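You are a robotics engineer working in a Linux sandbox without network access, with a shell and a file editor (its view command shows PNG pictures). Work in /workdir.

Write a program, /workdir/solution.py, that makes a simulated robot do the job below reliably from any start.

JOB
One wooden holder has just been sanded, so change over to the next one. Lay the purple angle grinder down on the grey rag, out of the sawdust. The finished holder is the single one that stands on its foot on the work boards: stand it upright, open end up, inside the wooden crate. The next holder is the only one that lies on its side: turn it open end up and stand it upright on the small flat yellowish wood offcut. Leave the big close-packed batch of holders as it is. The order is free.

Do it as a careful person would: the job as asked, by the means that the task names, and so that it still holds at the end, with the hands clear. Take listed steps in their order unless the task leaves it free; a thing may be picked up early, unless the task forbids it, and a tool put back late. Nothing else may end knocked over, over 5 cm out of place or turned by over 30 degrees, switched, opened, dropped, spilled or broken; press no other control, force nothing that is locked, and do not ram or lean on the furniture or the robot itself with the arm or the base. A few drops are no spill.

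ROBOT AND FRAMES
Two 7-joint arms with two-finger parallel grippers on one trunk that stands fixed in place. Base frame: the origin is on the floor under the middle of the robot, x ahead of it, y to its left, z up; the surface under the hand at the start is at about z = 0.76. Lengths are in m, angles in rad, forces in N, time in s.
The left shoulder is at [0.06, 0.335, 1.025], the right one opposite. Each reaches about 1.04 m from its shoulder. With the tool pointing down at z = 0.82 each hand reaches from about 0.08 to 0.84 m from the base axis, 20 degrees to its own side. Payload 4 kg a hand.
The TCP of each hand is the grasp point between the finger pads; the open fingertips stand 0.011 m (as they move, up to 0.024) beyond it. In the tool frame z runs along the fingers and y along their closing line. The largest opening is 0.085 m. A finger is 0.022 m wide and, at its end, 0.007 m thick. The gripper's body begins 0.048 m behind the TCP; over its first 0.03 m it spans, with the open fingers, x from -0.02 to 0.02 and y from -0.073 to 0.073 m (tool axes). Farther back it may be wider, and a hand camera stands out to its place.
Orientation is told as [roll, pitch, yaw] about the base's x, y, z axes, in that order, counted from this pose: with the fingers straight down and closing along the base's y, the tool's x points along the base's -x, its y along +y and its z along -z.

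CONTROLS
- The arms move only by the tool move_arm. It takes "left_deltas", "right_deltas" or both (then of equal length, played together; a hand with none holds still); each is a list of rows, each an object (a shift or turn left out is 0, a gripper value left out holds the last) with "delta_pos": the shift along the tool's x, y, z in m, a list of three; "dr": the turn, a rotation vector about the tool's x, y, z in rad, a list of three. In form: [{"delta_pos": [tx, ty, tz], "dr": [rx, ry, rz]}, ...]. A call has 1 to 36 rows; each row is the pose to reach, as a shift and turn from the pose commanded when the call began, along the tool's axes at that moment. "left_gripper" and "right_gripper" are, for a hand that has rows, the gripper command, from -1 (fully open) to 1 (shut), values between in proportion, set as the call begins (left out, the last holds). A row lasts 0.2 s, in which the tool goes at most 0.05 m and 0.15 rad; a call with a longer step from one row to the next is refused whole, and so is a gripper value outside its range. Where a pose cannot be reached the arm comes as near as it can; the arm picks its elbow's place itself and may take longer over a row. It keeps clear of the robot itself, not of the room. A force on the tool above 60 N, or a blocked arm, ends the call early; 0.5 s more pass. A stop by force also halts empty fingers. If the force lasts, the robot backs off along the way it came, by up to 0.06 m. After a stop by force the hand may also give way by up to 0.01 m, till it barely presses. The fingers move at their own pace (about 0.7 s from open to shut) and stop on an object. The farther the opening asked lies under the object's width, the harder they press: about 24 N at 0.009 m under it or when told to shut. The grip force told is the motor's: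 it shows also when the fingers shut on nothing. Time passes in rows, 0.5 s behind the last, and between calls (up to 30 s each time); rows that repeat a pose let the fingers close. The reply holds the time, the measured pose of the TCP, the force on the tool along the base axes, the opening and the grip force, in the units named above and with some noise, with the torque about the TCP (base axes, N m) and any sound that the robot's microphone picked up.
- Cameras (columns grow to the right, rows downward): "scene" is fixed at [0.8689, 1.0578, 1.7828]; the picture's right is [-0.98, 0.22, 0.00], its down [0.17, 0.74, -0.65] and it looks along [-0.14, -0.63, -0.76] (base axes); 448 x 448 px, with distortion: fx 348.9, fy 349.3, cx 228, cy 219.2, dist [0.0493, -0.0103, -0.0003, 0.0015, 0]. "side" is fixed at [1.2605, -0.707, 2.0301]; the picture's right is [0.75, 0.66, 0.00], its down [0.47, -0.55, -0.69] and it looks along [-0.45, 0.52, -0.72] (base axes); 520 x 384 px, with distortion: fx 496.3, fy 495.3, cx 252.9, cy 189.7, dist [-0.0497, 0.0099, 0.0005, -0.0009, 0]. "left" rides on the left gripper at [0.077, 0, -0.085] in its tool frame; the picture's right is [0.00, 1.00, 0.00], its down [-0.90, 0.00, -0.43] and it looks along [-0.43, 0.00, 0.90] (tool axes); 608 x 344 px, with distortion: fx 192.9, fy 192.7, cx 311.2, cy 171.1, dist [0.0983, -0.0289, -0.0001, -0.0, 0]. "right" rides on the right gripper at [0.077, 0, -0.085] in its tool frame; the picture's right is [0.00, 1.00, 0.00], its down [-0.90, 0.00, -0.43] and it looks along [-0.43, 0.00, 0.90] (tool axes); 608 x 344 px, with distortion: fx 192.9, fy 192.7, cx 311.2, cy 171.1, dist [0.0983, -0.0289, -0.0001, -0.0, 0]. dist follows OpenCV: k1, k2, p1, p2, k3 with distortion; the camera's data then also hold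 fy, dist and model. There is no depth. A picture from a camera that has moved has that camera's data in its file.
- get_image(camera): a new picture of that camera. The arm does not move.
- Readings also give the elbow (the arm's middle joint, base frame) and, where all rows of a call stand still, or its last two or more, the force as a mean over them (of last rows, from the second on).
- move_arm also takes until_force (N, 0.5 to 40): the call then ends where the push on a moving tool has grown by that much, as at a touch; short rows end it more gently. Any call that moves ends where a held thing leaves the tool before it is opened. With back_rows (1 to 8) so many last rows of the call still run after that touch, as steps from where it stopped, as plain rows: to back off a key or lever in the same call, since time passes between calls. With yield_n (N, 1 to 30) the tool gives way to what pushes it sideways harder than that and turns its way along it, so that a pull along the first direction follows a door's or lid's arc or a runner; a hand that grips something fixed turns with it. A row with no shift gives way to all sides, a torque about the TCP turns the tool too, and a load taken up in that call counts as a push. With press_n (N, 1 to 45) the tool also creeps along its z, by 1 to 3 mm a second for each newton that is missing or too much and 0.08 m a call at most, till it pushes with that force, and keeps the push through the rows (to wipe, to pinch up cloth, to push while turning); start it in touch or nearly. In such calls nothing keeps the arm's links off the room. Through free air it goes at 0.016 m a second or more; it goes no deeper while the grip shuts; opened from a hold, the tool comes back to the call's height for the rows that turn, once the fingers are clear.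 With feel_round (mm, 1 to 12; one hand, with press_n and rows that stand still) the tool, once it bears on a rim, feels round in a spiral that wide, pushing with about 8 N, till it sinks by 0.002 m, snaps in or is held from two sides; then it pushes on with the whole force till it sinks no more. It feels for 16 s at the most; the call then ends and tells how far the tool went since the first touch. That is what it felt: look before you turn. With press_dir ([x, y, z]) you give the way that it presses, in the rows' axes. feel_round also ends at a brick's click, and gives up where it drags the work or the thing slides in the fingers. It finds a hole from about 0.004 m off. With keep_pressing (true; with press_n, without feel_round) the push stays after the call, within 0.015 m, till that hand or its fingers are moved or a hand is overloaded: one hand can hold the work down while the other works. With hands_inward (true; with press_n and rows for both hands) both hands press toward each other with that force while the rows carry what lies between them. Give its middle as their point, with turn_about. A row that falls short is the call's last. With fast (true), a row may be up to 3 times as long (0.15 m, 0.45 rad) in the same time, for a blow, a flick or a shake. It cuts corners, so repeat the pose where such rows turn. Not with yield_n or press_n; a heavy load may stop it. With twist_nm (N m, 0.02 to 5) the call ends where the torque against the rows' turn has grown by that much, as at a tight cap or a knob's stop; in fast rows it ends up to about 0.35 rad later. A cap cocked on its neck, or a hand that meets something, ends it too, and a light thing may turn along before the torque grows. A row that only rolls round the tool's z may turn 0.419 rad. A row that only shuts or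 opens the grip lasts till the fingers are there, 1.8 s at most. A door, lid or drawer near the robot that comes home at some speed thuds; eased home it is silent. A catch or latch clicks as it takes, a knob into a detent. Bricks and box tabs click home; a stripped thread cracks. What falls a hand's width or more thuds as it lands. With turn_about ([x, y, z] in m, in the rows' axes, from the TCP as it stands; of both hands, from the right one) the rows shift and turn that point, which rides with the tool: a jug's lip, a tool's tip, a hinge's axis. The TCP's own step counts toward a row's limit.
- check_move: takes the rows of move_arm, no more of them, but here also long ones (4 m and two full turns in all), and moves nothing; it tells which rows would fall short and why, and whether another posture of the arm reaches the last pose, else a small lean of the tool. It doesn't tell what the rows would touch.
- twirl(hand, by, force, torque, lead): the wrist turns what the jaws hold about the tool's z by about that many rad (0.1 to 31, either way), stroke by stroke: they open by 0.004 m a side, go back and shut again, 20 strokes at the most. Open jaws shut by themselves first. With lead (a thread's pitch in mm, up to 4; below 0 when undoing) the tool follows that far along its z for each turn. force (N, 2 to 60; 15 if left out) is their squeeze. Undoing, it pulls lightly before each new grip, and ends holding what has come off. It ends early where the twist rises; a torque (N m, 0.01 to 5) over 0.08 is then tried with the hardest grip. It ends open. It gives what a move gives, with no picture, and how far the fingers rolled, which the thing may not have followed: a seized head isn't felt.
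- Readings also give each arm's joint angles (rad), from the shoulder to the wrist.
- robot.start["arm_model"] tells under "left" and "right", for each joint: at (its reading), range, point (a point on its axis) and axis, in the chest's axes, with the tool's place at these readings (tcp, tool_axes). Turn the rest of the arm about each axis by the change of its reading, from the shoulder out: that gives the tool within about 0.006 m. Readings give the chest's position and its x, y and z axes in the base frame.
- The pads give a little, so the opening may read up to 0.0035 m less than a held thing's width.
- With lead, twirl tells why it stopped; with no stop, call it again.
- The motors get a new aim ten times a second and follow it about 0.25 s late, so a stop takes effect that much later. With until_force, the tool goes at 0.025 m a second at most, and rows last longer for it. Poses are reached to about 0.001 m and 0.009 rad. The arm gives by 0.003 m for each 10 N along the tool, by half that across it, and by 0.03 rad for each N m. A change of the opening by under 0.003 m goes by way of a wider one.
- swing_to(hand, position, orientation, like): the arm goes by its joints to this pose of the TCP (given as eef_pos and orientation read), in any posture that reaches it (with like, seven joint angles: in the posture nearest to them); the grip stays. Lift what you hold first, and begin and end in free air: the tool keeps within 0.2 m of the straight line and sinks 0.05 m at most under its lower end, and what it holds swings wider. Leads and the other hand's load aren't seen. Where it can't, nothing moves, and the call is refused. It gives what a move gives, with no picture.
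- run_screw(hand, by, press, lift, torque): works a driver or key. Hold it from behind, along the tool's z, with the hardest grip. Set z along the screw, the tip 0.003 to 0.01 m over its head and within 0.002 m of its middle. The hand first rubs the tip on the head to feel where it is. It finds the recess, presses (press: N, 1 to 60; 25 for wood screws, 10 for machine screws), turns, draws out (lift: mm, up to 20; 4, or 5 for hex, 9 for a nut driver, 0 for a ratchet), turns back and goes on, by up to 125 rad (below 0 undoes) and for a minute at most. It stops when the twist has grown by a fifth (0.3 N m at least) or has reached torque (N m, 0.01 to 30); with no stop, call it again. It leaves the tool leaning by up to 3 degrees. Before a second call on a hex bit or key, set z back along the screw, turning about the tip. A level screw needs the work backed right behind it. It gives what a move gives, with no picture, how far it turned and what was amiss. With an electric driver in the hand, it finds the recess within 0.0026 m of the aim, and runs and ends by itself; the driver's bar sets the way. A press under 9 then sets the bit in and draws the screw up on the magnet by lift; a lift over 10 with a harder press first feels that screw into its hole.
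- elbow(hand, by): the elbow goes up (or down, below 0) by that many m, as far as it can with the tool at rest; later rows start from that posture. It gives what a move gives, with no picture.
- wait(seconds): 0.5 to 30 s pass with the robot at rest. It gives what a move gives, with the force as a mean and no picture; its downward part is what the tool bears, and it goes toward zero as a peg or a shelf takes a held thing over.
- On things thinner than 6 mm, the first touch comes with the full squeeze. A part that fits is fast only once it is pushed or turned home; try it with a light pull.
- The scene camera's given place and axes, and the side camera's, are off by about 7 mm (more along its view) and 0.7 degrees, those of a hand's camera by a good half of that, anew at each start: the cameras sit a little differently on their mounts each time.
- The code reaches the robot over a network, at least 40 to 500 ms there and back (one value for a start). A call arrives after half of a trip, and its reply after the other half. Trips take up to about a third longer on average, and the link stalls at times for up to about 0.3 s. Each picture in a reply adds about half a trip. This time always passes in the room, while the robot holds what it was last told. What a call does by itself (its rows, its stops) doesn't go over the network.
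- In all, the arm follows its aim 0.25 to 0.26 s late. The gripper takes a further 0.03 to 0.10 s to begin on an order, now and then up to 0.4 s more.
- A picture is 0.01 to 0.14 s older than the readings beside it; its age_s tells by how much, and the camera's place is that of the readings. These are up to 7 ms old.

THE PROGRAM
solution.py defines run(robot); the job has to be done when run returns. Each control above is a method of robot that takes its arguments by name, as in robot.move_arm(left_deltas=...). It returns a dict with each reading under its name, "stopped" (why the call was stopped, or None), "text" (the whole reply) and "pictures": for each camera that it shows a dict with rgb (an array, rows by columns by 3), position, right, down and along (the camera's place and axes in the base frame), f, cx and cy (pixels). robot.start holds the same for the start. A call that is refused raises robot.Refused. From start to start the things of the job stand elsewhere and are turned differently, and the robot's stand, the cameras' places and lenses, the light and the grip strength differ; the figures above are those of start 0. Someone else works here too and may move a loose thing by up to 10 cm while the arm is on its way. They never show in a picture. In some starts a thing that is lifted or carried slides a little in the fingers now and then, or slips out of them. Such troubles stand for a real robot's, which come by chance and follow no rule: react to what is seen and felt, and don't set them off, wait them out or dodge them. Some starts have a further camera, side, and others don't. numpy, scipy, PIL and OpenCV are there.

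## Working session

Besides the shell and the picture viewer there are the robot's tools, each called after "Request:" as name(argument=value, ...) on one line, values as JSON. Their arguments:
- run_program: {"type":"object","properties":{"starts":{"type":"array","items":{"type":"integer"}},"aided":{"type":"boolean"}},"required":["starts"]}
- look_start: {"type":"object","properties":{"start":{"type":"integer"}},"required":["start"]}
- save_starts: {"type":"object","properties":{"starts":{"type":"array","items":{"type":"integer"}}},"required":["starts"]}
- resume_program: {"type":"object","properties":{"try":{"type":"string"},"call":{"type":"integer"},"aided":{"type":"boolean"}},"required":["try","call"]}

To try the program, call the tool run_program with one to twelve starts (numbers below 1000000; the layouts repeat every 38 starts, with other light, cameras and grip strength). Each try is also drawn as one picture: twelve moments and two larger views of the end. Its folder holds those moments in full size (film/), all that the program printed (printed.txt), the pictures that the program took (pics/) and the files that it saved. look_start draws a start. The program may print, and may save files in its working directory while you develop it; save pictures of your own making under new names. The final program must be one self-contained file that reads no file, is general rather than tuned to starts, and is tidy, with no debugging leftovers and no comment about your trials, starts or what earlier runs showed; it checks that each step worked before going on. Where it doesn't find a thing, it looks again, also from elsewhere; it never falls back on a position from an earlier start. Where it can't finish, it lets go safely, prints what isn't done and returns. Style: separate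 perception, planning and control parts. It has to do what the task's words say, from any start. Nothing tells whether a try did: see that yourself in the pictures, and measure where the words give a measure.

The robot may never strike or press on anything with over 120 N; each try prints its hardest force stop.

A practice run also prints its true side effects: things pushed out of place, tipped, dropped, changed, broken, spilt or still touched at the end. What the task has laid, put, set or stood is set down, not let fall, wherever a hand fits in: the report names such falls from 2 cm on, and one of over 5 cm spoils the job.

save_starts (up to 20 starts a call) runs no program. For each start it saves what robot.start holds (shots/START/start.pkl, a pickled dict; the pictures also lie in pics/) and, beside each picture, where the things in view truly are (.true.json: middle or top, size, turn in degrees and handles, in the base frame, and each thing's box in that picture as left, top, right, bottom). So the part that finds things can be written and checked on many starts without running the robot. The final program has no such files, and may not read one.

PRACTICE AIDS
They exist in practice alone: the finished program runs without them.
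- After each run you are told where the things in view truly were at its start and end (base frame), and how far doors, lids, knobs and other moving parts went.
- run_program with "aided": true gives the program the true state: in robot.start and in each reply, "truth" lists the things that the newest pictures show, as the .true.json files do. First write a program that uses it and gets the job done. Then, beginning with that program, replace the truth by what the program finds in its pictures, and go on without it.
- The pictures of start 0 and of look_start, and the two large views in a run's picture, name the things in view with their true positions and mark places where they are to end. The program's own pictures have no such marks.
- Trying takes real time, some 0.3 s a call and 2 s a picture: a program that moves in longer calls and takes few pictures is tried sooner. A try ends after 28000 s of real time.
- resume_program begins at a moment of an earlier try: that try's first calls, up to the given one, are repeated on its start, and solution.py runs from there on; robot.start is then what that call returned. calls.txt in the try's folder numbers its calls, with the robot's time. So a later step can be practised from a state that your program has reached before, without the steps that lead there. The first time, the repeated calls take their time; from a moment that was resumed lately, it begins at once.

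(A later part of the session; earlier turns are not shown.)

View /workdir/runs/020_start57/film.png

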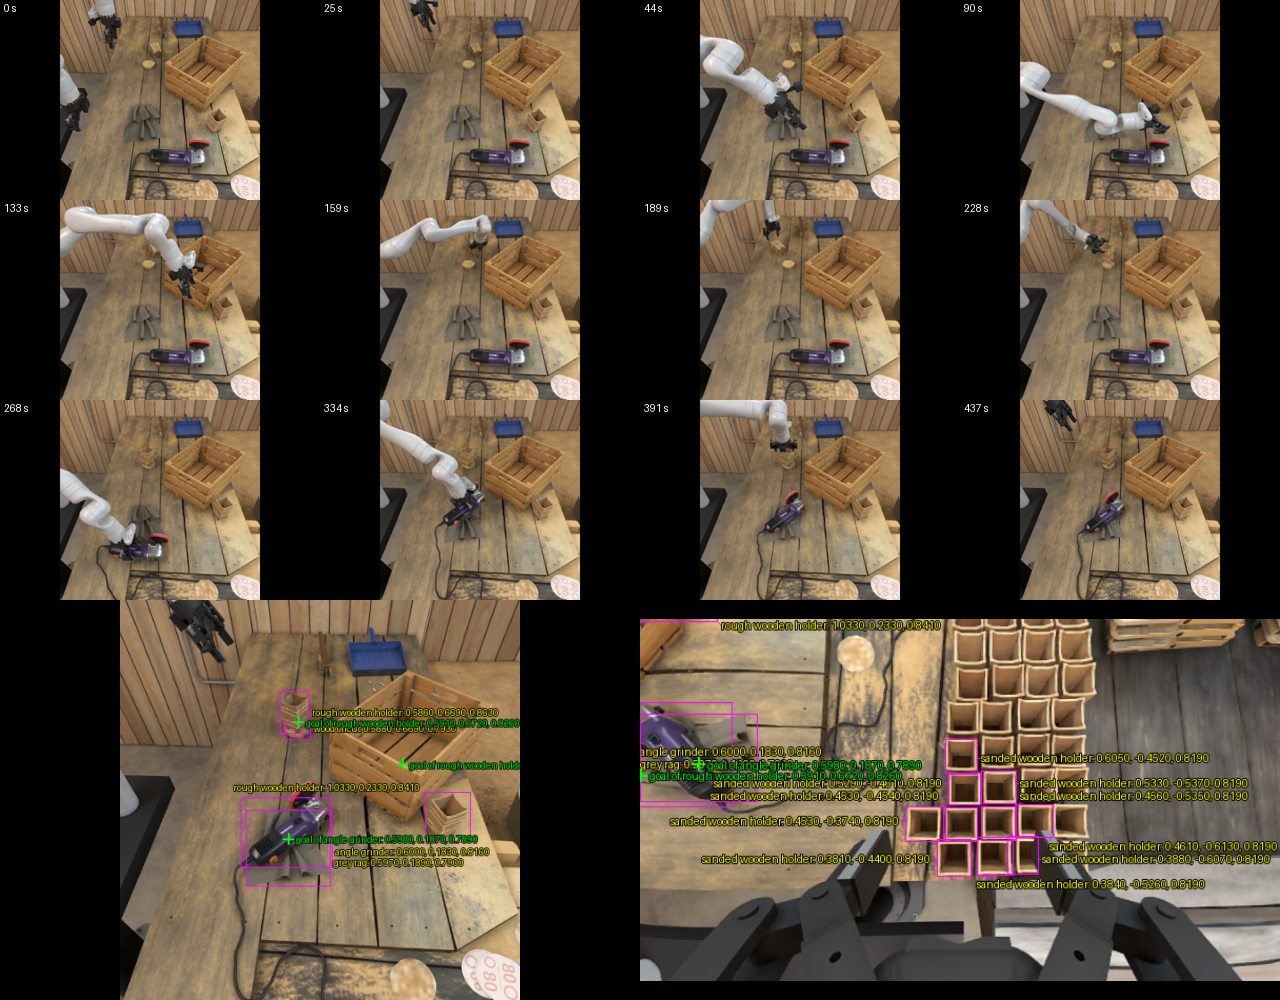

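```bash
cd /workdir && ls && wc -l src/* && cat build.sh && cat src/10_base* src/50_plan*
```

```text
__pycache__
build.sh
dev
pics
runs
shots
solution.py
src
start0
   211 src/10_base.py
   257 src/20_view.py
   333 src/30_models.py
   168 src/40_colour.py
   390 src/50_plan.py
   233 src/52_holder.py
    82 src/54_crate.py
    85 src/56_grinder.py
   187 src/60_arm.py
   141 src/70_look.py
   248 src/75_handling.py
   161 src/80_job.py
  2496 total
#!/bin/bash
# build.sh [extra files]: concatenates the parts into solution.py
cd /workdir; cat src/*.py "$@" > solution.py; python3 -m py_compile solution.py && wc -l solution.py
"""Change-over at a sanding bench.

The finished holder goes upright into the crate, the lying holder upright onto
the offcut, and the angle grinder onto the rag.

Parts: shapes and frames, perception, planning, control, and the job itself.
Lengths are in metres and angles in radians, in the robot's base frame.
"""
import copy
import itertools
from contextlib import suppress
from dataclasses import dataclass, replace
from functools import cached_property

import cv2
import numpy as np
from scipy.optimize import least_squares
from scipy.spatial.transform import Rotation, Slerp

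# =============================================================================
# Shapes and frames
# =============================================================================

UP = np.array([0.0, 0.0, 1.0])
deg = np.radians

HOLDER_HALF = 0.059            # half the length, from the middle to foot or mouth
HOLDER_FOOT = 0.029            # half the width at the foot
HOLDER_MOUTH = 0.035           # half the width at the mouth
HOLDER_WALL = 0.005
HOLDER_FLOOR = -0.044          # the inner floor, along the axis
HOLDER_GROOVES = (-0.034, -0.018, 0.018, 0.034)    # pale rings, along the axis
STANCES = ("standing", "lying", "inverted")
HOLDER_TAPER = np.arctan((HOLDER_MOUTH - HOLDER_FOOT) / (2 * HOLDER_HALF))

CRATE_HALF = np.array([0.20, 0.15])
CRATE_HEIGHT = 0.21
CRATE_WALL = 0.012
CRATE_POST = 0.025
CRATE_FLOOR = 0.012

OFFCUT_HEIGHT = 0.022
OFFCUT_OUTLINE = np.array([(-43, 15), (-1, 42), (37, 37), (43, 9), (39, -30), (0, -41), (-36, -29)]) / 1000

# The grinder's x runs along its body towards the head, its y towards the sanding pad.
GRINDER_RADIUS = 0.030
GRINDER_TAIL, GRINDER_SEAM, GRINDER_NECK, GRINDER_NOSE = -0.122, -0.027, 0.090, 0.153
GRINDER_PAD = np.array([0.122, 0.058, 0.0])
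GRINDER_PAD_RADIUS = 0.055
GRINDER_LYING_HEIGHT = 0.034   # of its axis

MAX_OPENING = 0.085

HOLDERS = ("next", "finished")
NAMES = {"finished": "finished holder", "next": "next holder", "grinder": "grinder", "crate": "crate",
         "offcut": "offcut"}


class Trouble(Exception):
    """A step did not work out; the job decides whether to try it again."""


class NoPlan(Trouble):
    """A step cannot be done as things stand."""


def unit(v):
    return np.asarray(v, float) / np.linalg.norm(v)


def wrap(angle, period=2 * np.pi):
    return (angle + period / 2) % period - period / 2


def level(heading):
    """The horizontal unit vector with this heading."""
    return np.array([np.cos(heading), np.sin(heading), 0.0])


def heading_of(v):
    return np.arctan2(v[..., 1], v[..., 0])


def gap(a, b):
    """The horizontal distance between two points."""
    return np.linalg.norm(np.asarray(a)[..., :2] - np.asarray(b)[..., :2], axis=-1)


def turn(rotvec):
    return cv2.Rodrigues(np.asarray(rotvec, float))[0]


def rotvec_of(R):
    return Rotation.from_matrix(R).as_rotvec()


class Pose:
    """A rigid frame, or an array of them: the columns of R are the axes, p is the origin."""

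    def __init__(self, p=(0.0, 0.0, 0.0), R=np.eye(3)):
        self.p = np.array(p, float)
        self.R = np.array(np.broadcast_to(R, self.p.shape + (3,)), float)

    @classmethod
    def stack(cls, poses):
        return cls([pose.p for pose in poses], [pose.R for pose in poses])

    def __getitem__(self, index):
        return Pose(self.p[index], self.R[index])

    def __len__(self):
        return len(self.p)

    def __matmul__(self, other):
        return Pose(self.p + (self.R @ other.p[..., None])[..., 0], self.R @ other.R)

    def inverse(self):
        return Pose(-self.R.T @ self.p, self.R.T)

    def place(self, points):
        """Points of this frame in the base frame."""
        origin = self.p if self.p.ndim == 1 else self.p[..., None, :]
        return np.asarray(points) @ np.swapaxes(self.R, -1, -2) + origin

    def local(self, points):
        return (np.asarray(points) - self.p) @ self.R

    def shifted(self, by):
        return Pose(self.p + by, self.R)

    def backed(self, distance):
        return self.shifted(-distance * self.z)

    def spun(self, angle):
        """Turned about the vertical through its origin."""
        return Pose(self.p, turn(angle * UP) @ self.R)

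    @property
    def z(self):
        return self.R[..., 2]

    @property
    def yaw(self):
        return heading_of(self.R[..., 0])


def flat_pose(x, y, z, yaw):
    return Pose((x, y, z), turn(yaw * UP))


def tool_axes(heading, lean, roll=0.0):
    """A tool that points down, leaning towards a heading, with its camera on top."""
    z = np.sin(lean) * level(heading) - np.cos(lean) * UP
    x = np.cos(lean) * level(heading) + np.sin(lean) * UP
    return np.column_stack([x, np.cross(z, x), z]) @ turn(roll * UP)


def in_crate(crate, points):
    return np.all(np.abs(crate.local(points)[..., :2]) < CRATE_HALF, -1)


def holder_width(along):
    """Half the holder's width at this distance from its middle towards the mouth."""
    return (HOLDER_FOOT + HOLDER_MOUTH) / 2 + along * np.tan(HOLDER_TAPER)


def holder_pose(stance, x, y, yaw, ground):
    """A holder at rest; its z runs from foot to mouth. Lying, yaw is the heading of z."""
    if stance == "standing":
        return flat_pose(x, y, ground + HOLDER_HALF, yaw)
    if stance == "inverted":
        return Pose((x, y, ground + HOLDER_HALF), turn(yaw * UP) @ turn([np.pi, 0, 0]))
    return Pose((x, y, ground + holder_width(0.0)),
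                turn(yaw * UP) @ turn([0, np.pi / 2 - HOLDER_TAPER, 0]))


def stance_of(pose):
    return "standing" if pose.z[2] > 0.7 else "inverted" if pose.z[2] < -0.7 else "lying"


def upright(pose):
    return pose.z[2] > np.cos(deg(8))


def fingertip(opening):
    """How far the fingers' ends stand beyond the TCP."""
    return 0.011 + 0.013 * (1 - (opening / MAX_OPENING) ** 2)


def hand_balls(opening):
    """The hand and wrist as balls (x, y, z, radius) in the tool frame."""
    half, tip = opening / 2, fingertip(opening)
    balls = []
    for sx, sy in itertools.product((-1, 1), repeat=2):
        for back, radius in ((0.004, 0.004), (0.014, 0.005), (0.024, 0.005), (0.034, 0.005)):
            balls.append((sx * (0.011 - radius), sy * (half + radius), tip - back, radius))
        balls += [(sx * 0.005, sy * (half + 0.009), tip - 0.044, 0.010),
                  (sx * 0.005, sy * (half + 0.019), tip - 0.054, 0.013),
                  (sx * 0.006, sy * (half * 0.6 + 0.012), -0.056, 0.013),
                  (sx * 0.005, sy * (half * 0.3 + 0.044), -0.079, 0.016),
                  (-0.043, sy * 0.009, -0.099 + sx * 0.009, 0.012)]
    balls += [(0.0, y, -0.069, 0.021) for y in (-0.02, 0.0, 0.02)]
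    balls += [(0.026 * np.cos(a), 0.026 * np.sin(a), -0.092, 0.012)
              for a in np.arange(12) * np.pi / 6]
    balls += [(0.0, 0.0, z, 0.040) for z in np.arange(-0.12, -0.27, -0.02)]
    balls += [(0.0, 0.0, -0.31, 0.065)]
    return np.array(balls)


CAMERA_BALLS = np.array([(x, side * y, z, 0.02) for side in (-1, 0, 1)
                         for x, y, z in ((0.085, 0.015, -0.096), (0.06, 0.0, -0.11), (0.056, 0.03, -0.15))])


# =============================================================================
# Planning: reach, clearance and routes
# =============================================================================

APPROACH = 0.09         # the hand comes in, and backs out, this far along its fingers
VIEW_DISTANCE = 0.31
LEAST_CLEARANCE = 0.010
GOOD_CLEARANCE = 0.035
SHOULDER_TORQUE = 34.8                # N m
ARM_WEIGHTS = (19.4, 18.9, 10.4)      # N: the arm's own weight, shared out to elbow, wrist and TCP
FOREARM_BALL = np.array([(0.0, 0.0, 0.0, 0.055)])


@dataclass
class Box:
    pose: Pose
    half: tuple
    flare: float = 0.0    # how much wider it gets per unit of its height

    def distance(self, points):
        x, y, z = np.moveaxis(self.pose.local(points), -1, 0)
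        wider = self.flare * np.clip(z, -self.half[2], self.half[2])
        x, y, z = np.abs(x) - self.half[0] - wider, np.abs(y) - self.half[1] - wider, np.abs(z) - self.half[2]
        outside = np.sqrt(x.clip(0) ** 2 + y.clip(0) ** 2 + z.clip(0) ** 2)
        return outside + np.minimum(np.maximum(np.maximum(x, y), z), 0)


def slab(top):
    """All of the bench up to this height."""
    return Box(Pose((0.8, 0.3, top - 0.5)), (1.0, 1.5, 0.5))


def holder_boxes(holder):
    return [Box(holder, (holder_width(0.0), holder_width(0.0), HOLDER_HALF), np.tan(HOLDER_TAPER))]


def crate_boxes(crate):
    (x, y), z, wall, post = CRATE_HALF, CRATE_HEIGHT / 2, CRATE_WALL / 2, CRATE_POST / 2
    parts = [((side * (x - wall), 0, z), (wall, y, z)) for side in (-1, 1)]
    parts += [((0, side * (y - wall), z), (x, wall, z)) for side in (-1, 1)]
    parts += [((a * (x - CRATE_WALL - post), b * (y - CRATE_WALL - post), z), (post, post, z))
              for a in (-1, 1) for b in (-1, 1)]
    return [Box(crate @ Pose(centre), half) for centre, half in parts]


def grinder_boxes(grinder):
    return [Box(grinder @ Pose(((GRINDER_TAIL + 0.06) / 2, 0, 0)), ((0.06 - GRINDER_TAIL) / 2, 0.031, 0.033)),
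            Box(grinder @ Pose(((GRINDER_NOSE + 0.06) / 2, 0, 0)), ((GRINDER_NOSE - 0.06) / 2, 0.04, 0.04)),
            Box(grinder @ Pose(GRINDER_PAD), (GRINDER_PAD_RADIUS, 0.016, GRINDER_PAD_RADIUS))]


def offcut_boxes(offcut):
    return [Box(offcut @ Pose((0, 0, OFFCUT_HEIGHT / 2)), (0.041, 0.041, OFFCUT_HEIGHT / 2))]


def rag_boxes(rag, ground, height=0.03):
    (x, y), size, angle = cv2.minAreaRect(rag.outline)
    return [Box(flat_pose(x, y, ground, deg(angle)), (size[0] / 2 - 0.015, size[1] / 2 - 0.015, height))]


HOLDER_BALLS = np.array([(a * (holder_width(z) - 0.008), b * (holder_width(z) - 0.008), z, 0.009)
                         for a, b in itertools.product((-1, 0, 1), repeat=2)
                         for z in (-0.05, -0.025, 0.0, 0.025, 0.05)])
GRINDER_BALLS = np.array(
    [(x, 0, 0, 0.032) for x in np.arange(GRINDER_TAIL + 0.025, GRINDER_NOSE - 0.02, 0.025)]
    + [(*(GRINDER_PAD + 0.042 * np.array([np.cos(a), 0, np.sin(a)])), 0.014) for a in np.arange(10) * np.pi / 5])


def balls_in(frame, balls):
    return np.column_stack([frame.place(balls[:, :3]), balls[:, 3]])


def clearance(poses, balls, boxes):
    """For each pose, the least distance between balls that ride with it and the boxes."""
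    centres = poses.place(balls[:, :3])
    least = np.full(centres.shape[:-2], 1.0)
    low, high = centres.reshape(-1, 3).min(0), centres.reshape(-1, 3).max(0)
    for box in boxes:
        if np.linalg.norm(box.pose.p - box.pose.p.clip(low, high)) < np.linalg.norm(box.half) + 0.15:
            least = np.minimum(least, np.min(box.distance(centres) - balls[:, 3], -1))
    return least


def tightness(clear, least=LEAST_CLEARANCE, good=GOOD_CLEARANCE):
    """A cost: 0 with good clearance, 1 with the least allowed, infinite below it."""
    return np.where(clear < least, np.inf, ramp(clear, good, least) ** 2)


@dataclass
class Scene:
    """What is known of the bench."""

    ground: float
    crate: Pose
    finished: Pose
    next: Pose
    offcut: Pose
    grinder: Pose
    rag: Rag
    bench: BenchMap

    def boxes(self, *without):
        """Boxes round all that a hand must keep clear of, but for the parts named."""
        parts = {"bench": [slab(self.ground - 0.008)],
                 "crate": crate_boxes(self.crate), "finished": holder_boxes(self.finished),
                 "next": holder_boxes(self.next), "offcut": offcut_boxes(self.offcut),
                 "grinder": grinder_boxes(self.grinder), "rag": rag_boxes(self.rag, self.ground)}
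        return [box for name, boxes in parts.items() if name not in without for box in boxes]


class Reach:
    """What one arm can reach with its elbow up."""

    def __init__(self, start, side):
        model = start["arm_model"][side]
        self.side = side
        self.mirror = 1 if side == "left" else -1
        joints = np.array([model["point"][1], model["point"][3], model["point"][5], model["tcp"]])
        self.shoulder = np.array(start["chest position"]) + np.array(start["chest axes"]).T @ joints[0]
        self.upper, self.fore, self.hand = np.linalg.norm(np.diff(joints, axis=0), axis=1)
        self.nearest, self.farthest = 0.29, self.upper + self.fore - 0.008

    def _span(self, tool):
        return tool.backed(self.hand).p - self.shoulder

    def joints(self, tool, like=None):
        """The joint angles; of the wrist's two postures, the less wound one, or the one nearer to `like`."""
        span = self._span(tool)
        length, heading = np.linalg.norm(span, axis=-1), heading_of(span)
        a, b = self.upper, self.fore
        elbow = np.pi - np.arccos(np.clip((a * a + b * b - length ** 2) / (2 * a * b), -1, 1))
        lift = np.arccos(span[..., 2] / length) - np.arccos(
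            np.clip((a * a + length ** 2 - b * b) / (2 * a * length), -1, 1))
        angles = np.stack([heading, lift + elbow], -1)
        forearm = Rotation.from_euler("ZY", angles.reshape(-1, 2)).as_matrix().reshape(tool.R.shape)
        m = np.swapaxes(forearm, -1, -2) @ tool.R * (-1, -1, 1)
        wrist = np.stack([self.mirror * np.arctan2(m[..., 1, 2], m[..., 0, 2]), np.arccos(m[..., 2, 2].clip(-1, 1)),
                          self.mirror * np.arctan2(m[..., 2, 1], -m[..., 2, 0])], -1)
        flipped = wrap(wrist * (1, -1, 1) + (np.pi, 0, np.pi))
        if like is None:
            flip = np.abs(flipped[..., ::2]).max(-1) + 1.0 < np.abs(wrist[..., ::2]).max(-1)
        else:
            wrist, flipped = (like[4:] + wrap(angles - like[4:]) for angles in (wrist, flipped))
            flip = np.abs(flipped - like[4:]).sum(-1) < np.abs(wrist - like[4:]).sum(-1)
        return np.concatenate([np.stack([-self.mirror * heading, lift, 0 * lift, elbow], -1),
                               np.where(flip[..., None], flipped, wrist)], -1)

    def tools(self, joints):
        """The tool's poses at rows of joint angles."""
        heading, lift, elbow = -self.mirror * joints[:, 0], joints[:, 1], joints[:, 3]
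        upper, fore = (Rotation.from_euler("ZY", np.column_stack([heading, pitch])) for pitch in (lift, lift + elbow))
        R = (fore * Rotation.from_euler("ZYZ", joints[:, 4:] * (self.mirror, 1, self.mirror))).as_matrix() * (-1, -1, 1)
        return Pose(self.shoulder + upper.apply(self.upper * UP) + fore.apply(self.fore * UP), R).backed(-self.hand)

    def way(self, start, goal, like):
        """Close-set poses from start to goal: straight, or joint by joint where the wrist would wind up."""
        count = 3 + int(np.linalg.norm(goal.p - start.p) / 0.012 + angle_between(start, goal) / 0.06)
        straight = self.within(between(start, goal, np.linspace(0, 1, count)))
        first, last = self.joints(start, like), self.joints(goal)
        joints = self.joints(straight, (first + last) / 2)
        if np.abs(np.diff(np.vstack([first, joints, last]), axis=0)).max() < 0.25 and np.abs(joints[:, 5]).max() < 2.0:
            return straight
        return self.tools(np.linspace(first, last, 3 + int(np.abs(last - first).sum() / 0.05)))

    def cost(self, tool):
        """How awkward a pose is; infinite if it is out of reach."""
        length, q = np.linalg.norm(self._span(tool), axis=-1), self.joints(tool)
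        roll, bend = np.abs(q[..., 4::2]).max(-1), np.abs(q[..., 5])
        cost = (0.5 * ramp(length, self.farthest - 0.03, self.farthest) ** 2 + ramp(length, 0.40, self.nearest) ** 2
                + 0.08 * roll + ramp(roll, 1.9, 2.7) + ramp(bend, 1.6, 1.95) + 0.4 * ramp(q[..., 5], 0.4, 0.0)
                + ramp(np.abs(q[..., 0]), 1.2, 2.0) + 2 * ramp(q[..., 1], 0.15, -0.35))
        able = (length > self.nearest) & (length < self.farthest) & (roll < 2.7) & (bend < 1.95)
        return np.where(able, cost, np.inf)

    def elbow(self, tool):
        swing, lift = np.moveaxis(self.joints(tool)[..., :2] * (-self.mirror, 1), -1, 0)
        return self.shoulder + self.upper * np.stack(
            [np.sin(lift) * np.cos(swing), np.sin(lift) * np.sin(swing), np.cos(lift)], -1)

    def payload(self, tool):
        """The weight that the shoulder's motor can lift at this pose, besides the arm's own."""
        points = [self.elbow(tool), tool.backed(self.hand).p, tool.p]
        outward = self._span(tool) * (1, 1, 0)
        outward /= np.linalg.norm(outward, axis=-1, keepdims=True)
        levers = [np.sum((point - self.shoulder) * outward, -1) for point in points]
        return (SHOULDER_TORQUE - np.tensordot(ARM_WEIGHTS, levers, 1)) / np.maximum(levers[-1], 0.1)

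    def within(self, tool, margin=0.0):
        """The pose, shifted level towards or away from the shoulder if it is out of reach."""
        span = self._span(tool)
        flat = np.linalg.norm(span[..., :2], axis=-1)
        limits = [np.sqrt(np.maximum(r * r - span[..., 2] ** 2, 0.01))
                  for r in (self.nearest - 0.01 + margin, self.farthest + 0.002 - margin)]
        return tool.shifted(span * (1, 1, 0) * (np.clip(flat, *limits) / flat - 1)[..., None])

    def eased(self, tool):
        """The pose brought within reach, and turned about the TCP if the wrist cannot bend that far."""
        for _ in range(3):
            tool = self.within(tool)
            joints = self.joints(tool)
            if abs(joints[5]) > 1.93:
                joints[5] = joints[5].clip(-1.85, 1.85)
                tool = Pose(tool.p, self.tools(joints[None]).R[0])
        return self.within(tool)

    def heading_to(self, point):
        return heading_of(np.asarray(point)[..., :2] - self.shoulder[:2])


def travel_cost(joints, other_joints):
    return 0.12 * np.abs(joints - other_joints).sum(-1)


def whole_hand(opening=MAX_OPENING, load=None):
    return np.vstack([hand_balls(opening), CAMERA_BALLS] + ([] if load is None else [load]))


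def access_cost(reach, tools, boxes, opening=MAX_OPENING):
    """The cost of coming in to each of these poses along the fingers, or of backing out of it."""
    cost = reach.cost(tools)
    hand = whole_hand(opening)
    worst = np.zeros_like(cost)
    for back in np.linspace(0, APPROACH, 4):
        able = np.isfinite(cost + worst)
        if able.any():
            worst[able] = np.maximum(worst[able], tightness(clearance(tools[able].backed(back), hand, boxes)))
    able = np.isfinite(cost + worst)
    if able.any():
        wrist, elbow = tools[able].backed(reach.hand).p, reach.elbow(tools[able])
        forearm = Pose([wrist + share * (elbow - wrist) for share in (0.25, 0.5, 0.75)])
        worst[able] += tightness(clearance(forearm, FOREARM_BALL, boxes).min(0))
    return cost + worst + 0.3 * reach.cost(reach.within(tools.backed(APPROACH)))


def between(start, end, shares):
    """Poses on the straight way from one to the other."""
    shares = np.asarray(shares, float)[:, None]
    spin = Rotation.from_rotvec(shares * rotvec_of(end.R @ start.R.T)).as_matrix()
    return Pose(start.p + shares * (end.p - start.p), spin @ start.R)


def angle_between(a, b):
    return np.linalg.norm(rotvec_of(a.R.T @ b.R))


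def plan_route(reach, start, like, goal, balls, boxes, above):
    """Legs to the goal, each an array of close-set poses: up, across above a given height, and down."""
    def straight(a, b):
        return reach.within(between(a, b, np.linspace(0, 1, 3 + int(np.linalg.norm(b.p - a.p) / 0.012))))

    def room(leg):
        return clearance(leg, balls, boxes).min()

    leaving, arriving = (min(room(end), GOOD_CLEARANCE) - 0.003 for end in (start, goal))
    direct = reach.way(start, goal, like)
    if np.linalg.norm(direct.p - start.p, axis=1).max() < 0.06 and room(direct) >= min(leaving, arriving):
        return [direct]
    best, best_slack, below = None, -np.inf, boxes + [slab(above)]
    for height in np.arange(min(start.p[2], goal.p[2]), max(1.30, start.p[2] + 0.01), 0.02):
        for back in (0.0, 0.06):
            a, b = (end.backed(back * (end.p[2] < height)) for end in (start, goal))
            a, b = (reach.eased(end.shifted(max(height - end.p[2], 0) * UP)) for end in (a, b))
            legs = [straight(start, a), reach.way(a, b, like), straight(b, goal)]
            slack = min(room(legs[0]) - leaving, room(legs[2]) - arriving,
                        clearance(legs[1], balls, below).min() - GOOD_CLEARANCE + 0.005)
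            if slack >= 0:
                return legs
            if slack > best_slack:
                best, best_slack = legs, slack
    if best_slack < min(0.002 - min(leaving, arriving), -0.002):
        raise Trouble("no clear way")
    return best


def out_of_sight(tools, points, balls, crate):
    """For each tool pose, the share of the points that its camera cannot see past the hand, its load and the crate."""
    cameras = tools @ CAMERA_IN_TOOL
    rays = (points - cameras.p[:, None]) @ cameras.R
    hidden = (np.abs(rays[..., 0]) > 1.3 * rays[..., 2]) | (np.abs(rays[..., 1]) > 0.8 * rays[..., 2])
    rays /= np.linalg.norm(rays, axis=-1, keepdims=True)
    for centre, radius in zip(CAMERA_IN_TOOL.local(balls[:, :3]), balls[:, 3] + 0.008):
        if centre[2] > 0.02:
            hidden |= rays @ centre > np.sqrt(max(centre @ centre - radius ** 2, 0))
    if crate is not None:
        hidden |= [hidden_by(crate, eye, points) for eye in cameras.p]
    return hidden.mean(1)


def outline_points(scene, name):
    """Some points round a thing that a picture of it should show."""
    if name == "crate":
        return scene.crate.place([(*corner, CRATE_HEIGHT + 0.001) for corner, _ in rectangle(*CRATE_HALF)]
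                                 + [(*np.add(*side) / 2, CRATE_HEIGHT + 0.001) for side in rectangle(*CRATE_HALF)])
    middle = np.r_[scene.rag.middle, scene.ground] if name == "rag" else getattr(scene, name).p
    radius = 0.11 if name in ("rag", "grinder") else 0.045
    return middle + radius * np.array([level(a) for a in np.arange(8) * np.pi / 4]) + 0.02 * UP


def search_height(scene, name):
    """A hand that keeps above this height cannot meet the thing, wherever it has got to."""
    return scene.ground + (CRATE_HEIGHT if name == "crate" else 2 * HOLDER_HALF)


def brink_cost(scene, points):
    """What is carried is kept over the bench, where it can be picked up again if it slips."""
    return 4 * ramp(scene.bench.margin(points), 0.07, 0.0)


def plan_viewpoints(reach, like, scene, name, count, opening, load):
    """Tool poses from which the camera has a thing in plain view, from well apart."""
    balls, boxes = whole_hand(opening, load), scene.boxes() + [slab(search_height(scene, name))]
    points = outline_points(scene, name)
    target = points.mean(0)
    options = []
    for side, slant, raised in itertools.product(deg(np.arange(-80, 81, 20)), deg((0, 15, 30, 45)), deg((15, 0))):
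        heading = reach.heading_to(target) + side
        axes = tool_axes(heading, slant + raised)
        eye = target - VIEW_DISTANCE * (np.sin(slant) * level(heading) - np.cos(slant) * UP)
        options.append(Pose(eye - axes @ CAMERA_IN_TOOL.p, axes))
    tools = reach.within(Pose.stack(options), 0.03)
    eyes, joints = (tools @ CAMERA_IN_TOOL).p, reach.joints(tools)
    cost = (reach.cost(tools) + tightness(clearance(tools, balls, boxes), 0.03, 0.06)
            + 4 * out_of_sight(tools, points, balls, scene.crate) + (load is not None) * brink_cost(scene, tools.p))
    chosen = []
    while len(chosen) < count and np.isfinite(cost.min()):
        best = np.argmin(cost + travel_cost(joints, like))
        chosen.append(tools[best])
        like, cost = joints[best], cost + 3 * ramp(np.linalg.norm(eyes - eyes[best], axis=1), 0.7 * VIEW_DISTANCE, 0)
    return chosen


def plan_glance(reach, like, scene, name, tool, balls, boxes):
    """A pose on the way to the tool's from which the camera sees a support past the held thing."""
    forward = unit((tool.z + tool.R[:, 0]) * (1, 1, 0))
    across = np.cross(UP, forward)
    heights = (0.23, 0.28) if name == "crate" else (0.04, 0.08, 0.13)
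    options, detours = [], []
    for back, side, up, yaw, dip in itertools.product((0, 0.06, 0.12, 0.18), (0, 0.08, -0.08), heights,
                                                      deg((0, 22, -22, 45, -45)), deg((0, 20, 40, 55))):
        shift = side * across - back * forward + up * UP
        options.append(Pose(tool.p + shift, turn(yaw * UP) @ turn(dip * across) @ tool.R))
        detours.append(4 * np.linalg.norm(shift))
    tools = Pose.stack(options)
    joints = reach.joints(tools)
    detours += travel_cost(joints, like) + 3 * travel_cost(joints, reach.joints(tool))
    cost = (reach.cost(tools) + tightness(clearance(tools, balls, boxes), 0.02, 0.05) + brink_cost(scene, tools.p)
            + 10 * out_of_sight(tools, outline_points(scene, name), balls, scene.crate) + detours)
    if not np.isfinite(cost.min()):
        raise Trouble(f"no place to look at the {NAMES[name]} from")
    return tools[np.argmin(cost)]


@dataclass
class Transfer:
    """With the tool at `pick`, bring a thing to `target`: by a "drag" or "slide", to a "rest" or to its "place"."""

    pick: Pose
    target: Pose
    kind: str


def plan_slide(reach, scene, name, balls, picks, pick_costs, onward_cost, kind="slide"):
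    """A straight slide of a thing along the boards, to where the cost of going on with it is least.

    It comes no nearer to anything that it is close to already, and never passes over the rag."""
    thing = getattr(scene, name)
    grips, opening = thing.inverse() @ picks, MAX_OPENING * (kind == "slide")
    things = scene.boxes(name, "bench", "rag") + rag_boxes(scene.rag, scene.ground, 0.3)
    at_first = [min(clearance(thing, balls, [box]), 0.010) - 0.002 for box in things]
    best, plan = np.inf, None
    for heading in deg(np.arange(0, 360, 7.5)):
        targets = Pose(thing.p + np.outer(np.arange(0.02, 0.36, 0.02), level(heading)), thing.R)
        squeeze = [tightness(np.minimum.accumulate(clearance(targets, balls, [box])), least, 0.03)
                   for box, least in zip(things, at_first)]
        cost = 5 * gap(targets.p, thing.p) + np.max(squeeze, 0) + brink_cost(scene, targets.p)
        hopeful = cost + pick_costs.min() < best
        if not hopeful.any():
            continue
        targets = targets[hopeful]
        cost = ((cost[hopeful] + onward_cost(targets))[:, None] + pick_costs
                + access_cost(reach, targets[:, None] @ grips, scene.boxes(name, "rag"), opening))
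        if cost.min() < best:
            best = cost.min()
            target, grip = np.unravel_index(np.argmin(cost), cost.shape)
            plan = Transfer(picks[grip], targets[target], kind)
    if plan is None:
        raise NoPlan(f"the {NAMES[name]} can be neither lifted where it is nor slid to a better place")
    return plan
```

```bash
cd /workdir && cat src/52_holder* src/54_crate*
```

```text
# =============================================================================
# Planning: moving a holder
# =============================================================================

REGRIP_COST = 2.0
SAFE_REACH = 0.80   # a holder that falls no farther out than this can be picked up again
SHALLOW = 0.022     # a grip this far back from a lying holder's axis keeps the fingers clear of cloth under it


@dataclass
class Places:
    """Poses at which a holder may be put down, with a cost for each."""

    poses: Pose
    costs: np.ndarray


def holder_grips():
    """Grips across two opposite walls, in the holder's frame, with their costs.

    Held by its middle, an upright holder could slide down a long way without falling out."""
    grips, costs = [], []
    palm = hand_balls(0.066)
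    palm = palm[np.abs(palm[:, 1]) < 0.03]
    for lean in (0, 10, 20, 25, 30, 35, 40, 45, 50, 55, 60, 65, 70, 80, 90, 100, 110, 120, 130, 140, 150, 165):
        spots = (0.042, 0.030) if lean < 70 else (0.030, 0.0) if lean <= 100 else (-0.02, -0.04)
        backs = (0.0, 0.012, SHALLOW) if 70 <= lean <= 110 else (0.0, 0.012)
        for along, back, roll in itertools.product(spots, backs, (0.0, np.pi)):
            grip = Pose(along * UP, tool_axes(0.0, deg(lean), roll)).backed(back)
            if clearance(grip, palm, holder_boxes(Pose())) > 0.006 and grip.p[2] < 0.046:
                grips.append(grip)
                costs.append(15 * back + 8 * abs(along) + 0.1 * (roll > 0) + 1.2 * (back == SHALLOW) + (along == 0))
    return Pose.stack(grips), np.array(costs)


GRIPS, GRIP_COSTS = holder_grips()
QUARTERS = Pose.stack([Pose(R=turn(k * np.pi / 2 * UP)) for k in range(4)])


def from_above(tools):
    return (tools.z[..., 2] < 0.02) & (np.abs(tools.R[..., 2, 1]) < 0.6)


def attitude_cost(tools):
    """The hand is best pointed downwards, with its camera on top."""
    return 3 * ramp(tools.z[..., 2], -0.15, 0.02) + 0.5 * ramp(tools.R[..., 2, 0], 0.0, -0.5)


def holder_access(reach, holders, grips, boxes, like=None):
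    """Costs [pose, quarter turn, grip] of the open hand coming to holders at these poses.

    `like` are, for each grip, the joint angles that the arm comes from."""
    cost = np.full((len(holders), 4, len(grips)), np.inf)
    for k in range(4):
        tools = (holders @ QUARTERS[k])[:, None] @ grips
        usable = from_above(tools)
        if usable.any():
            tools = tools[usable]
            cost[:, k][usable] = access_cost(reach, tools, boxes) + attitude_cost(tools)
            if like is not None:
                cost[:, k][usable] += travel_cost(reach.joints(tools), like[np.nonzero(usable)[1]])
    return cost


def holder_picks(reach, holder, boxes, slants):
    """For each grip, the cost and the tool pose of its best pick; it may be turned by one of the slants."""
    best, picks = np.full(len(GRIPS), np.inf), Pose(GRIPS.p, GRIPS.R)
    hand = hand_balls(MAX_OPENING)
    for slant, k in itertools.product(slants, range(4)):
        tools = holder @ QUARTERS[k] @ GRIPS
        tools, slant_cost = Pose(tools.p, turn(slant) @ tools.R), 8 * np.linalg.norm(slant)
        usable = from_above(tools) & (best > slant_cost)
        if not usable.any():
            continue
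        tools, cost = tools[usable], np.full(len(GRIPS), np.inf)
        room = np.min([clearance(tools.backed(back), hand, holder_boxes(holder))
                       for back in np.arange(0, 0.06, 0.01)], 0)
        cost[usable] = (access_cost(reach, tools, boxes) + tightness(room, 0.002, 0.007) + slant_cost
                        + attitude_cost(tools))
        better = cost < best
        best[better] = cost[better]
        picks.p[better], picks.R[better] = tools.p[better[usable]], tools.R[better[usable]]
    return best + GRIP_COSTS, picks


def fingertip_poses(reach, holder, boxes):
    """Costs and poses of the shut hand with its fingertips on top of a holder that lies, or stands on its mouth."""
    lying = stance_of(holder) == "lying"
    top = holder.p + (holder_width(0.0) if lying else HOLDER_HALF - 0.008) * UP
    along = unit(holder.R[:, 2 if lying else 0] * (1, 1, 0))
    spots = [a * (0.025 if lying else 0.01) * along + b * 0.01 * np.cross(UP, along)
             for a, b in itertools.product((-1, 0, 1), repeat=2)]
    tools, costs = [], []
    for side, lean in itertools.product(deg(np.arange(-100, 101, 20)), deg(np.arange(-27, 56, 9))):
        axes = tool_axes(reach.heading_to(top) + side, lean)
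        tools += [Pose(top + spot + 0.011 * abs(np.sin(lean)) * UP, axes) for spot in spots]
        costs += [abs(lean) + 30 * np.linalg.norm(spot) for spot in spots]
    tools = Pose.stack(tools).backed(fingertip(0.0))
    return access_cost(reach, tools, boxes, 0.0) + costs, tools


def plan_holder_slide(reach, scene, name):
    """Moves a holder to where it can be gripped squarely: in a slanted grip, or else under the fingertips."""
    holder, boxes = getattr(scene, name), scene.boxes(name)
    lying = stance_of(holder) == "lying"

    def onward_cost(targets):
        clutter = np.min(gap(targets.p[:, None], scene.bench.bare), 1, initial=0.1) * ~in_crate(scene.crate, targets.p)
        return np.min(holder_access(reach, targets, GRIPS[::3], boxes) + GRIP_COSTS[::3], (1, 2)) + 20 * clutter

    def slide(costs, tools, kind):
        few = np.argsort(costs)[:8]
        return plan_slide(reach, scene, name, HOLDER_BALLS, tools[few], costs[few], onward_cost, kind)

    angles = deg((0, 6, -6, 12, -12, 16, -16, 20, -20, 25, -25))
    slants = [spin * UP + roll * holder.z for spin in angles for roll in (angles if lying else [0.0])]
    try:
        return slide(*holder_picks(reach, holder, boxes, slants), "slide")
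    except NoPlan:
        if stance_of(holder) == "standing":
            raise
    return slide(*fingertip_poses(reach, holder, boxes), "drag")


def best_places(reach, places, grips, boxes, like=None):
    """For each grip, the cost and the holder's pose of its best placing."""
    cost = holder_access(reach, places.poses, grips, boxes, like) + places.costs[:, None, None]
    cost = cost.reshape(-1, len(grips))
    index, quarter = np.divmod(cost.argmin(0), 4)
    return cost.min(0), places.poses[index] @ QUARTERS[quarter]


def crate_places(reach, scene):
    """Upright on the crate's floor, the middle preferred."""
    spots = scene.crate.place(list(itertools.product(np.linspace(-0.12, 0.12, 13), np.linspace(-0.08, 0.08, 9), [0])))
    spots = spots[np.argsort(gap(spots, reach.shoulder))[:70]]
    poses = Pose.stack([holder_pose("standing", x, y, reach.heading_to((x, y)) + side, scene.ground + CRATE_FLOOR)
                        for x, y, _ in spots for side in deg((0, 18, -18, 36, -36))])
    room = clearance(poses, HOLDER_BALLS, crate_boxes(scene.crate))
    return Places(poses, 2 * gap(poses.p, scene.crate.p) + tightness(room, 0.015, 0.04))


def offcut_places(reach, scene):
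    """Upright on the middle of the offcut; square with it, all four feet bear best."""
    turns = deg(np.arange(-45, 45, 7.5))
    return Places(Pose.stack([holder_pose("standing", *scene.offcut.p[:2], scene.offcut.yaw + angle,
                                          scene.ground + OFFCUT_HEIGHT) for angle in turns]), 0.5 * np.abs(turns))


def resting_places(reach, scene, name, stance, count=12):
    """On bare boards well within reach, for putting a holder down in between."""
    holder = getattr(scene, name)
    spots = np.column_stack([scene.bench.bare, np.full(len(scene.bench.bare), scene.ground + 0.02)])
    room = clearance(Pose(spots), np.zeros((1, 4)), scene.boxes(name, "bench"))
    cost = (tightness(room, 0.08, 0.16) + gap(spots, holder.p) + 3 * np.abs(gap(spots, reach.shoulder) - 0.58)
            + np.where(in_crate(scene.crate, spots), np.inf, 0))
    poses = []
    while count and np.isfinite(cost.min()):
        spot = spots[np.argmin(cost)]
        cost[gap(spots, spot) < 0.06] = np.inf
        count -= 1
        poses += [holder_pose(stance, *spot[:2], yaw, scene.ground)
                  for yaw in deg(np.arange(0, 360 if stance == "lying" else 90, 15))]
    if not poses:
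        raise NoPlan("no bare spot on the boards")
    poses = Pose.stack(poses)
    room = clearance(Pose(poses.p), np.zeros((1, 4)), scene.boxes(name, "bench"))
    return Places(poses, gap(poses.p, holder.p) + 0.5 * tightness(room, 0.05, 0.16))


def plan_holder(reach, scene, name, places):
    """The next transfer of a holder towards the places: directly, or to a rest where it can be taken anew."""
    holder, boxes = getattr(scene, name), scene.boxes(name)
    pick_cost, picks = holder_picks(reach, holder, boxes, np.outer(deg((0, 4, -4, 8, -8)), UP))
    if not np.isfinite(pick_cost).any():
        return plan_holder_slide(reach, scene, name)
    place_cost, targets = best_places(reach, places, GRIPS, boxes)
    if not np.isfinite(place_cost).any():
        raise NoPlan("the holder's place cannot be reached")
    picking, placing = reach.joints(picks), reach.joints(targets @ GRIPS)
    grip = np.argmin(pick_cost + place_cost + travel_cost(picking, placing))
    direct = pick_cost[grip] + place_cost[grip]
    plan = Transfer(picks[grip], targets[grip], "place")
    if direct < REGRIP_COST + pick_cost.min() + (place_cost + GRIP_COSTS).min():
        return plan

    takes = np.nonzero(pick_cost < pick_cost.min() + 1.5)[0]
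    gives = np.nonzero(place_cost < place_cost.min() + 1.0)[0]
    to_be_laid = stance_of(holder) == "inverted" and not in_crate(scene.crate, holder.p)
    rests = resting_places(reach, scene, name, "lying" if to_be_laid else stance_of(holder))
    onward = holder_access(reach, rests.poses, GRIPS[gives], boxes, placing[gives]) + (place_cost + GRIP_COSTS)[gives]
    cost = (REGRIP_COST + pick_cost[takes] + holder_access(reach, rests.poses, GRIPS[takes], boxes, picking[takes])
            + (rests.costs + onward.min((1, 2)).clip(max=20))[:, None, None])
    if not np.isfinite(min(cost.min(), direct)):
        raise NoPlan("no room to take the holder anew")
    if direct + travel_cost(picking, placing)[grip] < cost.min():
        return plan
    rest, quarter, take = np.unravel_index(np.argmin(cost), cost.shape)
    return Transfer(picks[takes[take]], rests.poses[rest] @ QUARTERS[quarter], "rest")


def plan_drawing_in(reach, tool, balls, boxes):
    """A level move that brings a load away from the far edge of the bench before it is raised."""
    headings = reach.heading_to(tool.p) + deg(np.arange(140, 221, 20))
    ways = Pose([tool.p + np.outer(np.arange(0, 0.25, 0.02), level(heading)) for heading in headings], tool.R)
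    room = np.minimum.accumulate(clearance(ways, balls, boxes), 1)
    cost = (tightness(room, min(room[0, 0], 0.02) - 0.002) + reach.cost(ways) + gap(ways.p, tool.p)
            + 10 * np.maximum(gap(ways.p, reach.shoulder) - SAFE_REACH, 0))
    return ways[np.unravel_index(np.argmin(cost), cost.shape)]


def firmly_seated(in_hand):
    """Whether the middle of the pads is well on the holder's walls."""
    return holder_boxes(in_hand)[0].distance(np.zeros(3)) < -0.006


def over_a_rest(scene, name):
    """Whether a held holder would come to rest well if it were lowered straight down."""
    holder = getattr(scene, name)
    rise = holder.p[2] - scene.ground - (HOLDER_HALF if stance_of(holder) != "lying" else holder_width(0.0))
    room = clearance(holder.shifted(-rise * UP), HOLDER_BALLS, scene.boxes(name, "bench", "offcut"))
    return (rise < 0.07 and room > 0.005 and scene.bench.margin(holder.p) > 0.04
            and not np.sin(deg(15)) < abs(holder.z[2]) < np.cos(deg(15)))


def plan_placing(reach, like, scene, name, places, grip):
    """The best of the places for a holder that is held with this grip."""
    cost, targets = best_places(reach, places, Pose.stack([grip]), scene.boxes(name), like[None])
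    if not np.isfinite(cost[0]):
        raise Trouble("the holder cannot be put there as it is held")
    return targets[0]


# =============================================================================
# Planning: drawing a far crate within reach, and pushing it back
# =============================================================================

CRATE_RIM_BALLS = np.array([(*(a + (b - a) * share), z, 0.001) for a, b in np.array(rectangle(*CRATE_HALF))
                            for share in np.arange(0, 1, 0.05) for z in (0.015, 0.06)])
CRATE_GRIPS = GRIPS[(GRIPS.z[:, 2] < -0.45) & (GRIPS.R[:, 2, 0] >= 0)]


def with_crate_at(scene, crate):
    """The scene after the crate has been moved, with what is in it."""
    inside = in_crate(scene.crate, scene.finished.p)
    return replace(scene, crate=crate,
                   finished=crate @ scene.crate.inverse() @ scene.finished if inside else scene.finished)


def wall_point(crate, outward):
    """Where a line from the crate's middle in this direction comes out of its wall, and the wall's normal."""
    k = np.argmax([level(crate.yaw + k * np.pi / 2) @ outward for k in range(4)])
    normal = level(crate.yaw + k * np.pi / 2)
    return crate.p + CRATE_HALF[k % 2] * outward / (outward @ normal), normal


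def hand_at_wall(reach, scene, shift):
    """A pose of the shut hand just off the near wall's top slat, from which it can move the crate by this shift."""
    pulling = shift @ (reach.shoulder - scene.crate.p) > 0
    point, normal = wall_point(scene.crate, shift if pulling else -shift)
    aside = wrap(reach.heading_to(point) - heading_of(-normal))
    options, costs = [], []
    for lean, share, off, depth in itertools.product(deg(np.arange(15, 56, 5)), (0, 0.3, 0.6, 1),
                                                     np.arange(0.02, 0.085, 0.004), (0.018, 0.012, 0.006)):
        options.append(Pose(point + (-off if pulling else off) * normal + (CRATE_HEIGHT - depth) * UP,
                            tool_axes(heading_of(-normal) + share * aside, lean)))
        costs.append(lean + 0.3 * abs(share * aside) + 5 * off - 40 * depth)
    tools = Pose.stack(options)
    cost = (reach.cost(tools) + reach.cost(tools.shifted(shift + 0.025 * unit(shift))) + costs
            + tightness(clearance(tools, whole_hand(0.0), scene.boxes()), 0.008, 0.009))
    if not np.isfinite(cost.min()):
        raise NoPlan("the crate's wall cannot be reached")
    return tools[np.argmin(cost)]


def can_shift(reach, scene, shift):
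    try:
        hand_at_wall(reach, scene, shift)
    except NoPlan:
        return False
    return True


def crate_work_cost(reach, scene):
    """The cost of standing the finished holder in the crate, and of first taking it out if it has fallen in."""
    boxes, holder = scene.boxes("finished"), scene.finished
    cost = best_places(reach, crate_places(reach, scene), CRATE_GRIPS, boxes)[0].min()
    if in_crate(scene.crate, holder.p) and np.isfinite(cost):
        middle = Pose((*scene.crate.p[:2], holder.p[2]), holder.R)
        there, moved = holder_access(reach, Pose.stack([holder, middle]), GRIPS, boxes).min((1, 2))
        cost += min(there, 3 + min(moved, 3) + fingertip_poses(reach, holder, boxes)[0].min(), 20)
    return cost


def plan_crate_pull(reach, scene):
    """The shift of the crate that best brings its floor within reach; zero if none is needed."""
    best, best_shift = crate_work_cost(reach, scene), np.zeros(3)
    others = scene.boxes("crate", "bench", "finished" if in_crate(scene.crate, scene.finished.p) else None)
    towards = unit((reach.shoulder - scene.crate.p) * (1, 1, 0))
    for normal in (level(scene.crate.yaw + k * np.pi / 2) for k in range(4)):
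        if normal @ towards < 0.4 or not can_shift(reach, scene, 0.02 * normal):
            continue
        for distance in np.arange(0.02, 0.21, 0.02):
            crate = scene.crate.shifted(distance * normal)
            cost = 1.0 + 3 * distance + tightness(clearance(crate, CRATE_RIM_BALLS, others), 0.008, 0.025)
            if cost >= best:
                break
            cost += crate_work_cost(reach, with_crate_at(scene, crate))
            if cost < best:
                best, best_shift = cost, distance * normal
    if not np.isfinite(best):
        raise NoPlan("the crate's floor is out of reach, and there is no room to draw it nearer")
    return best_shift
```

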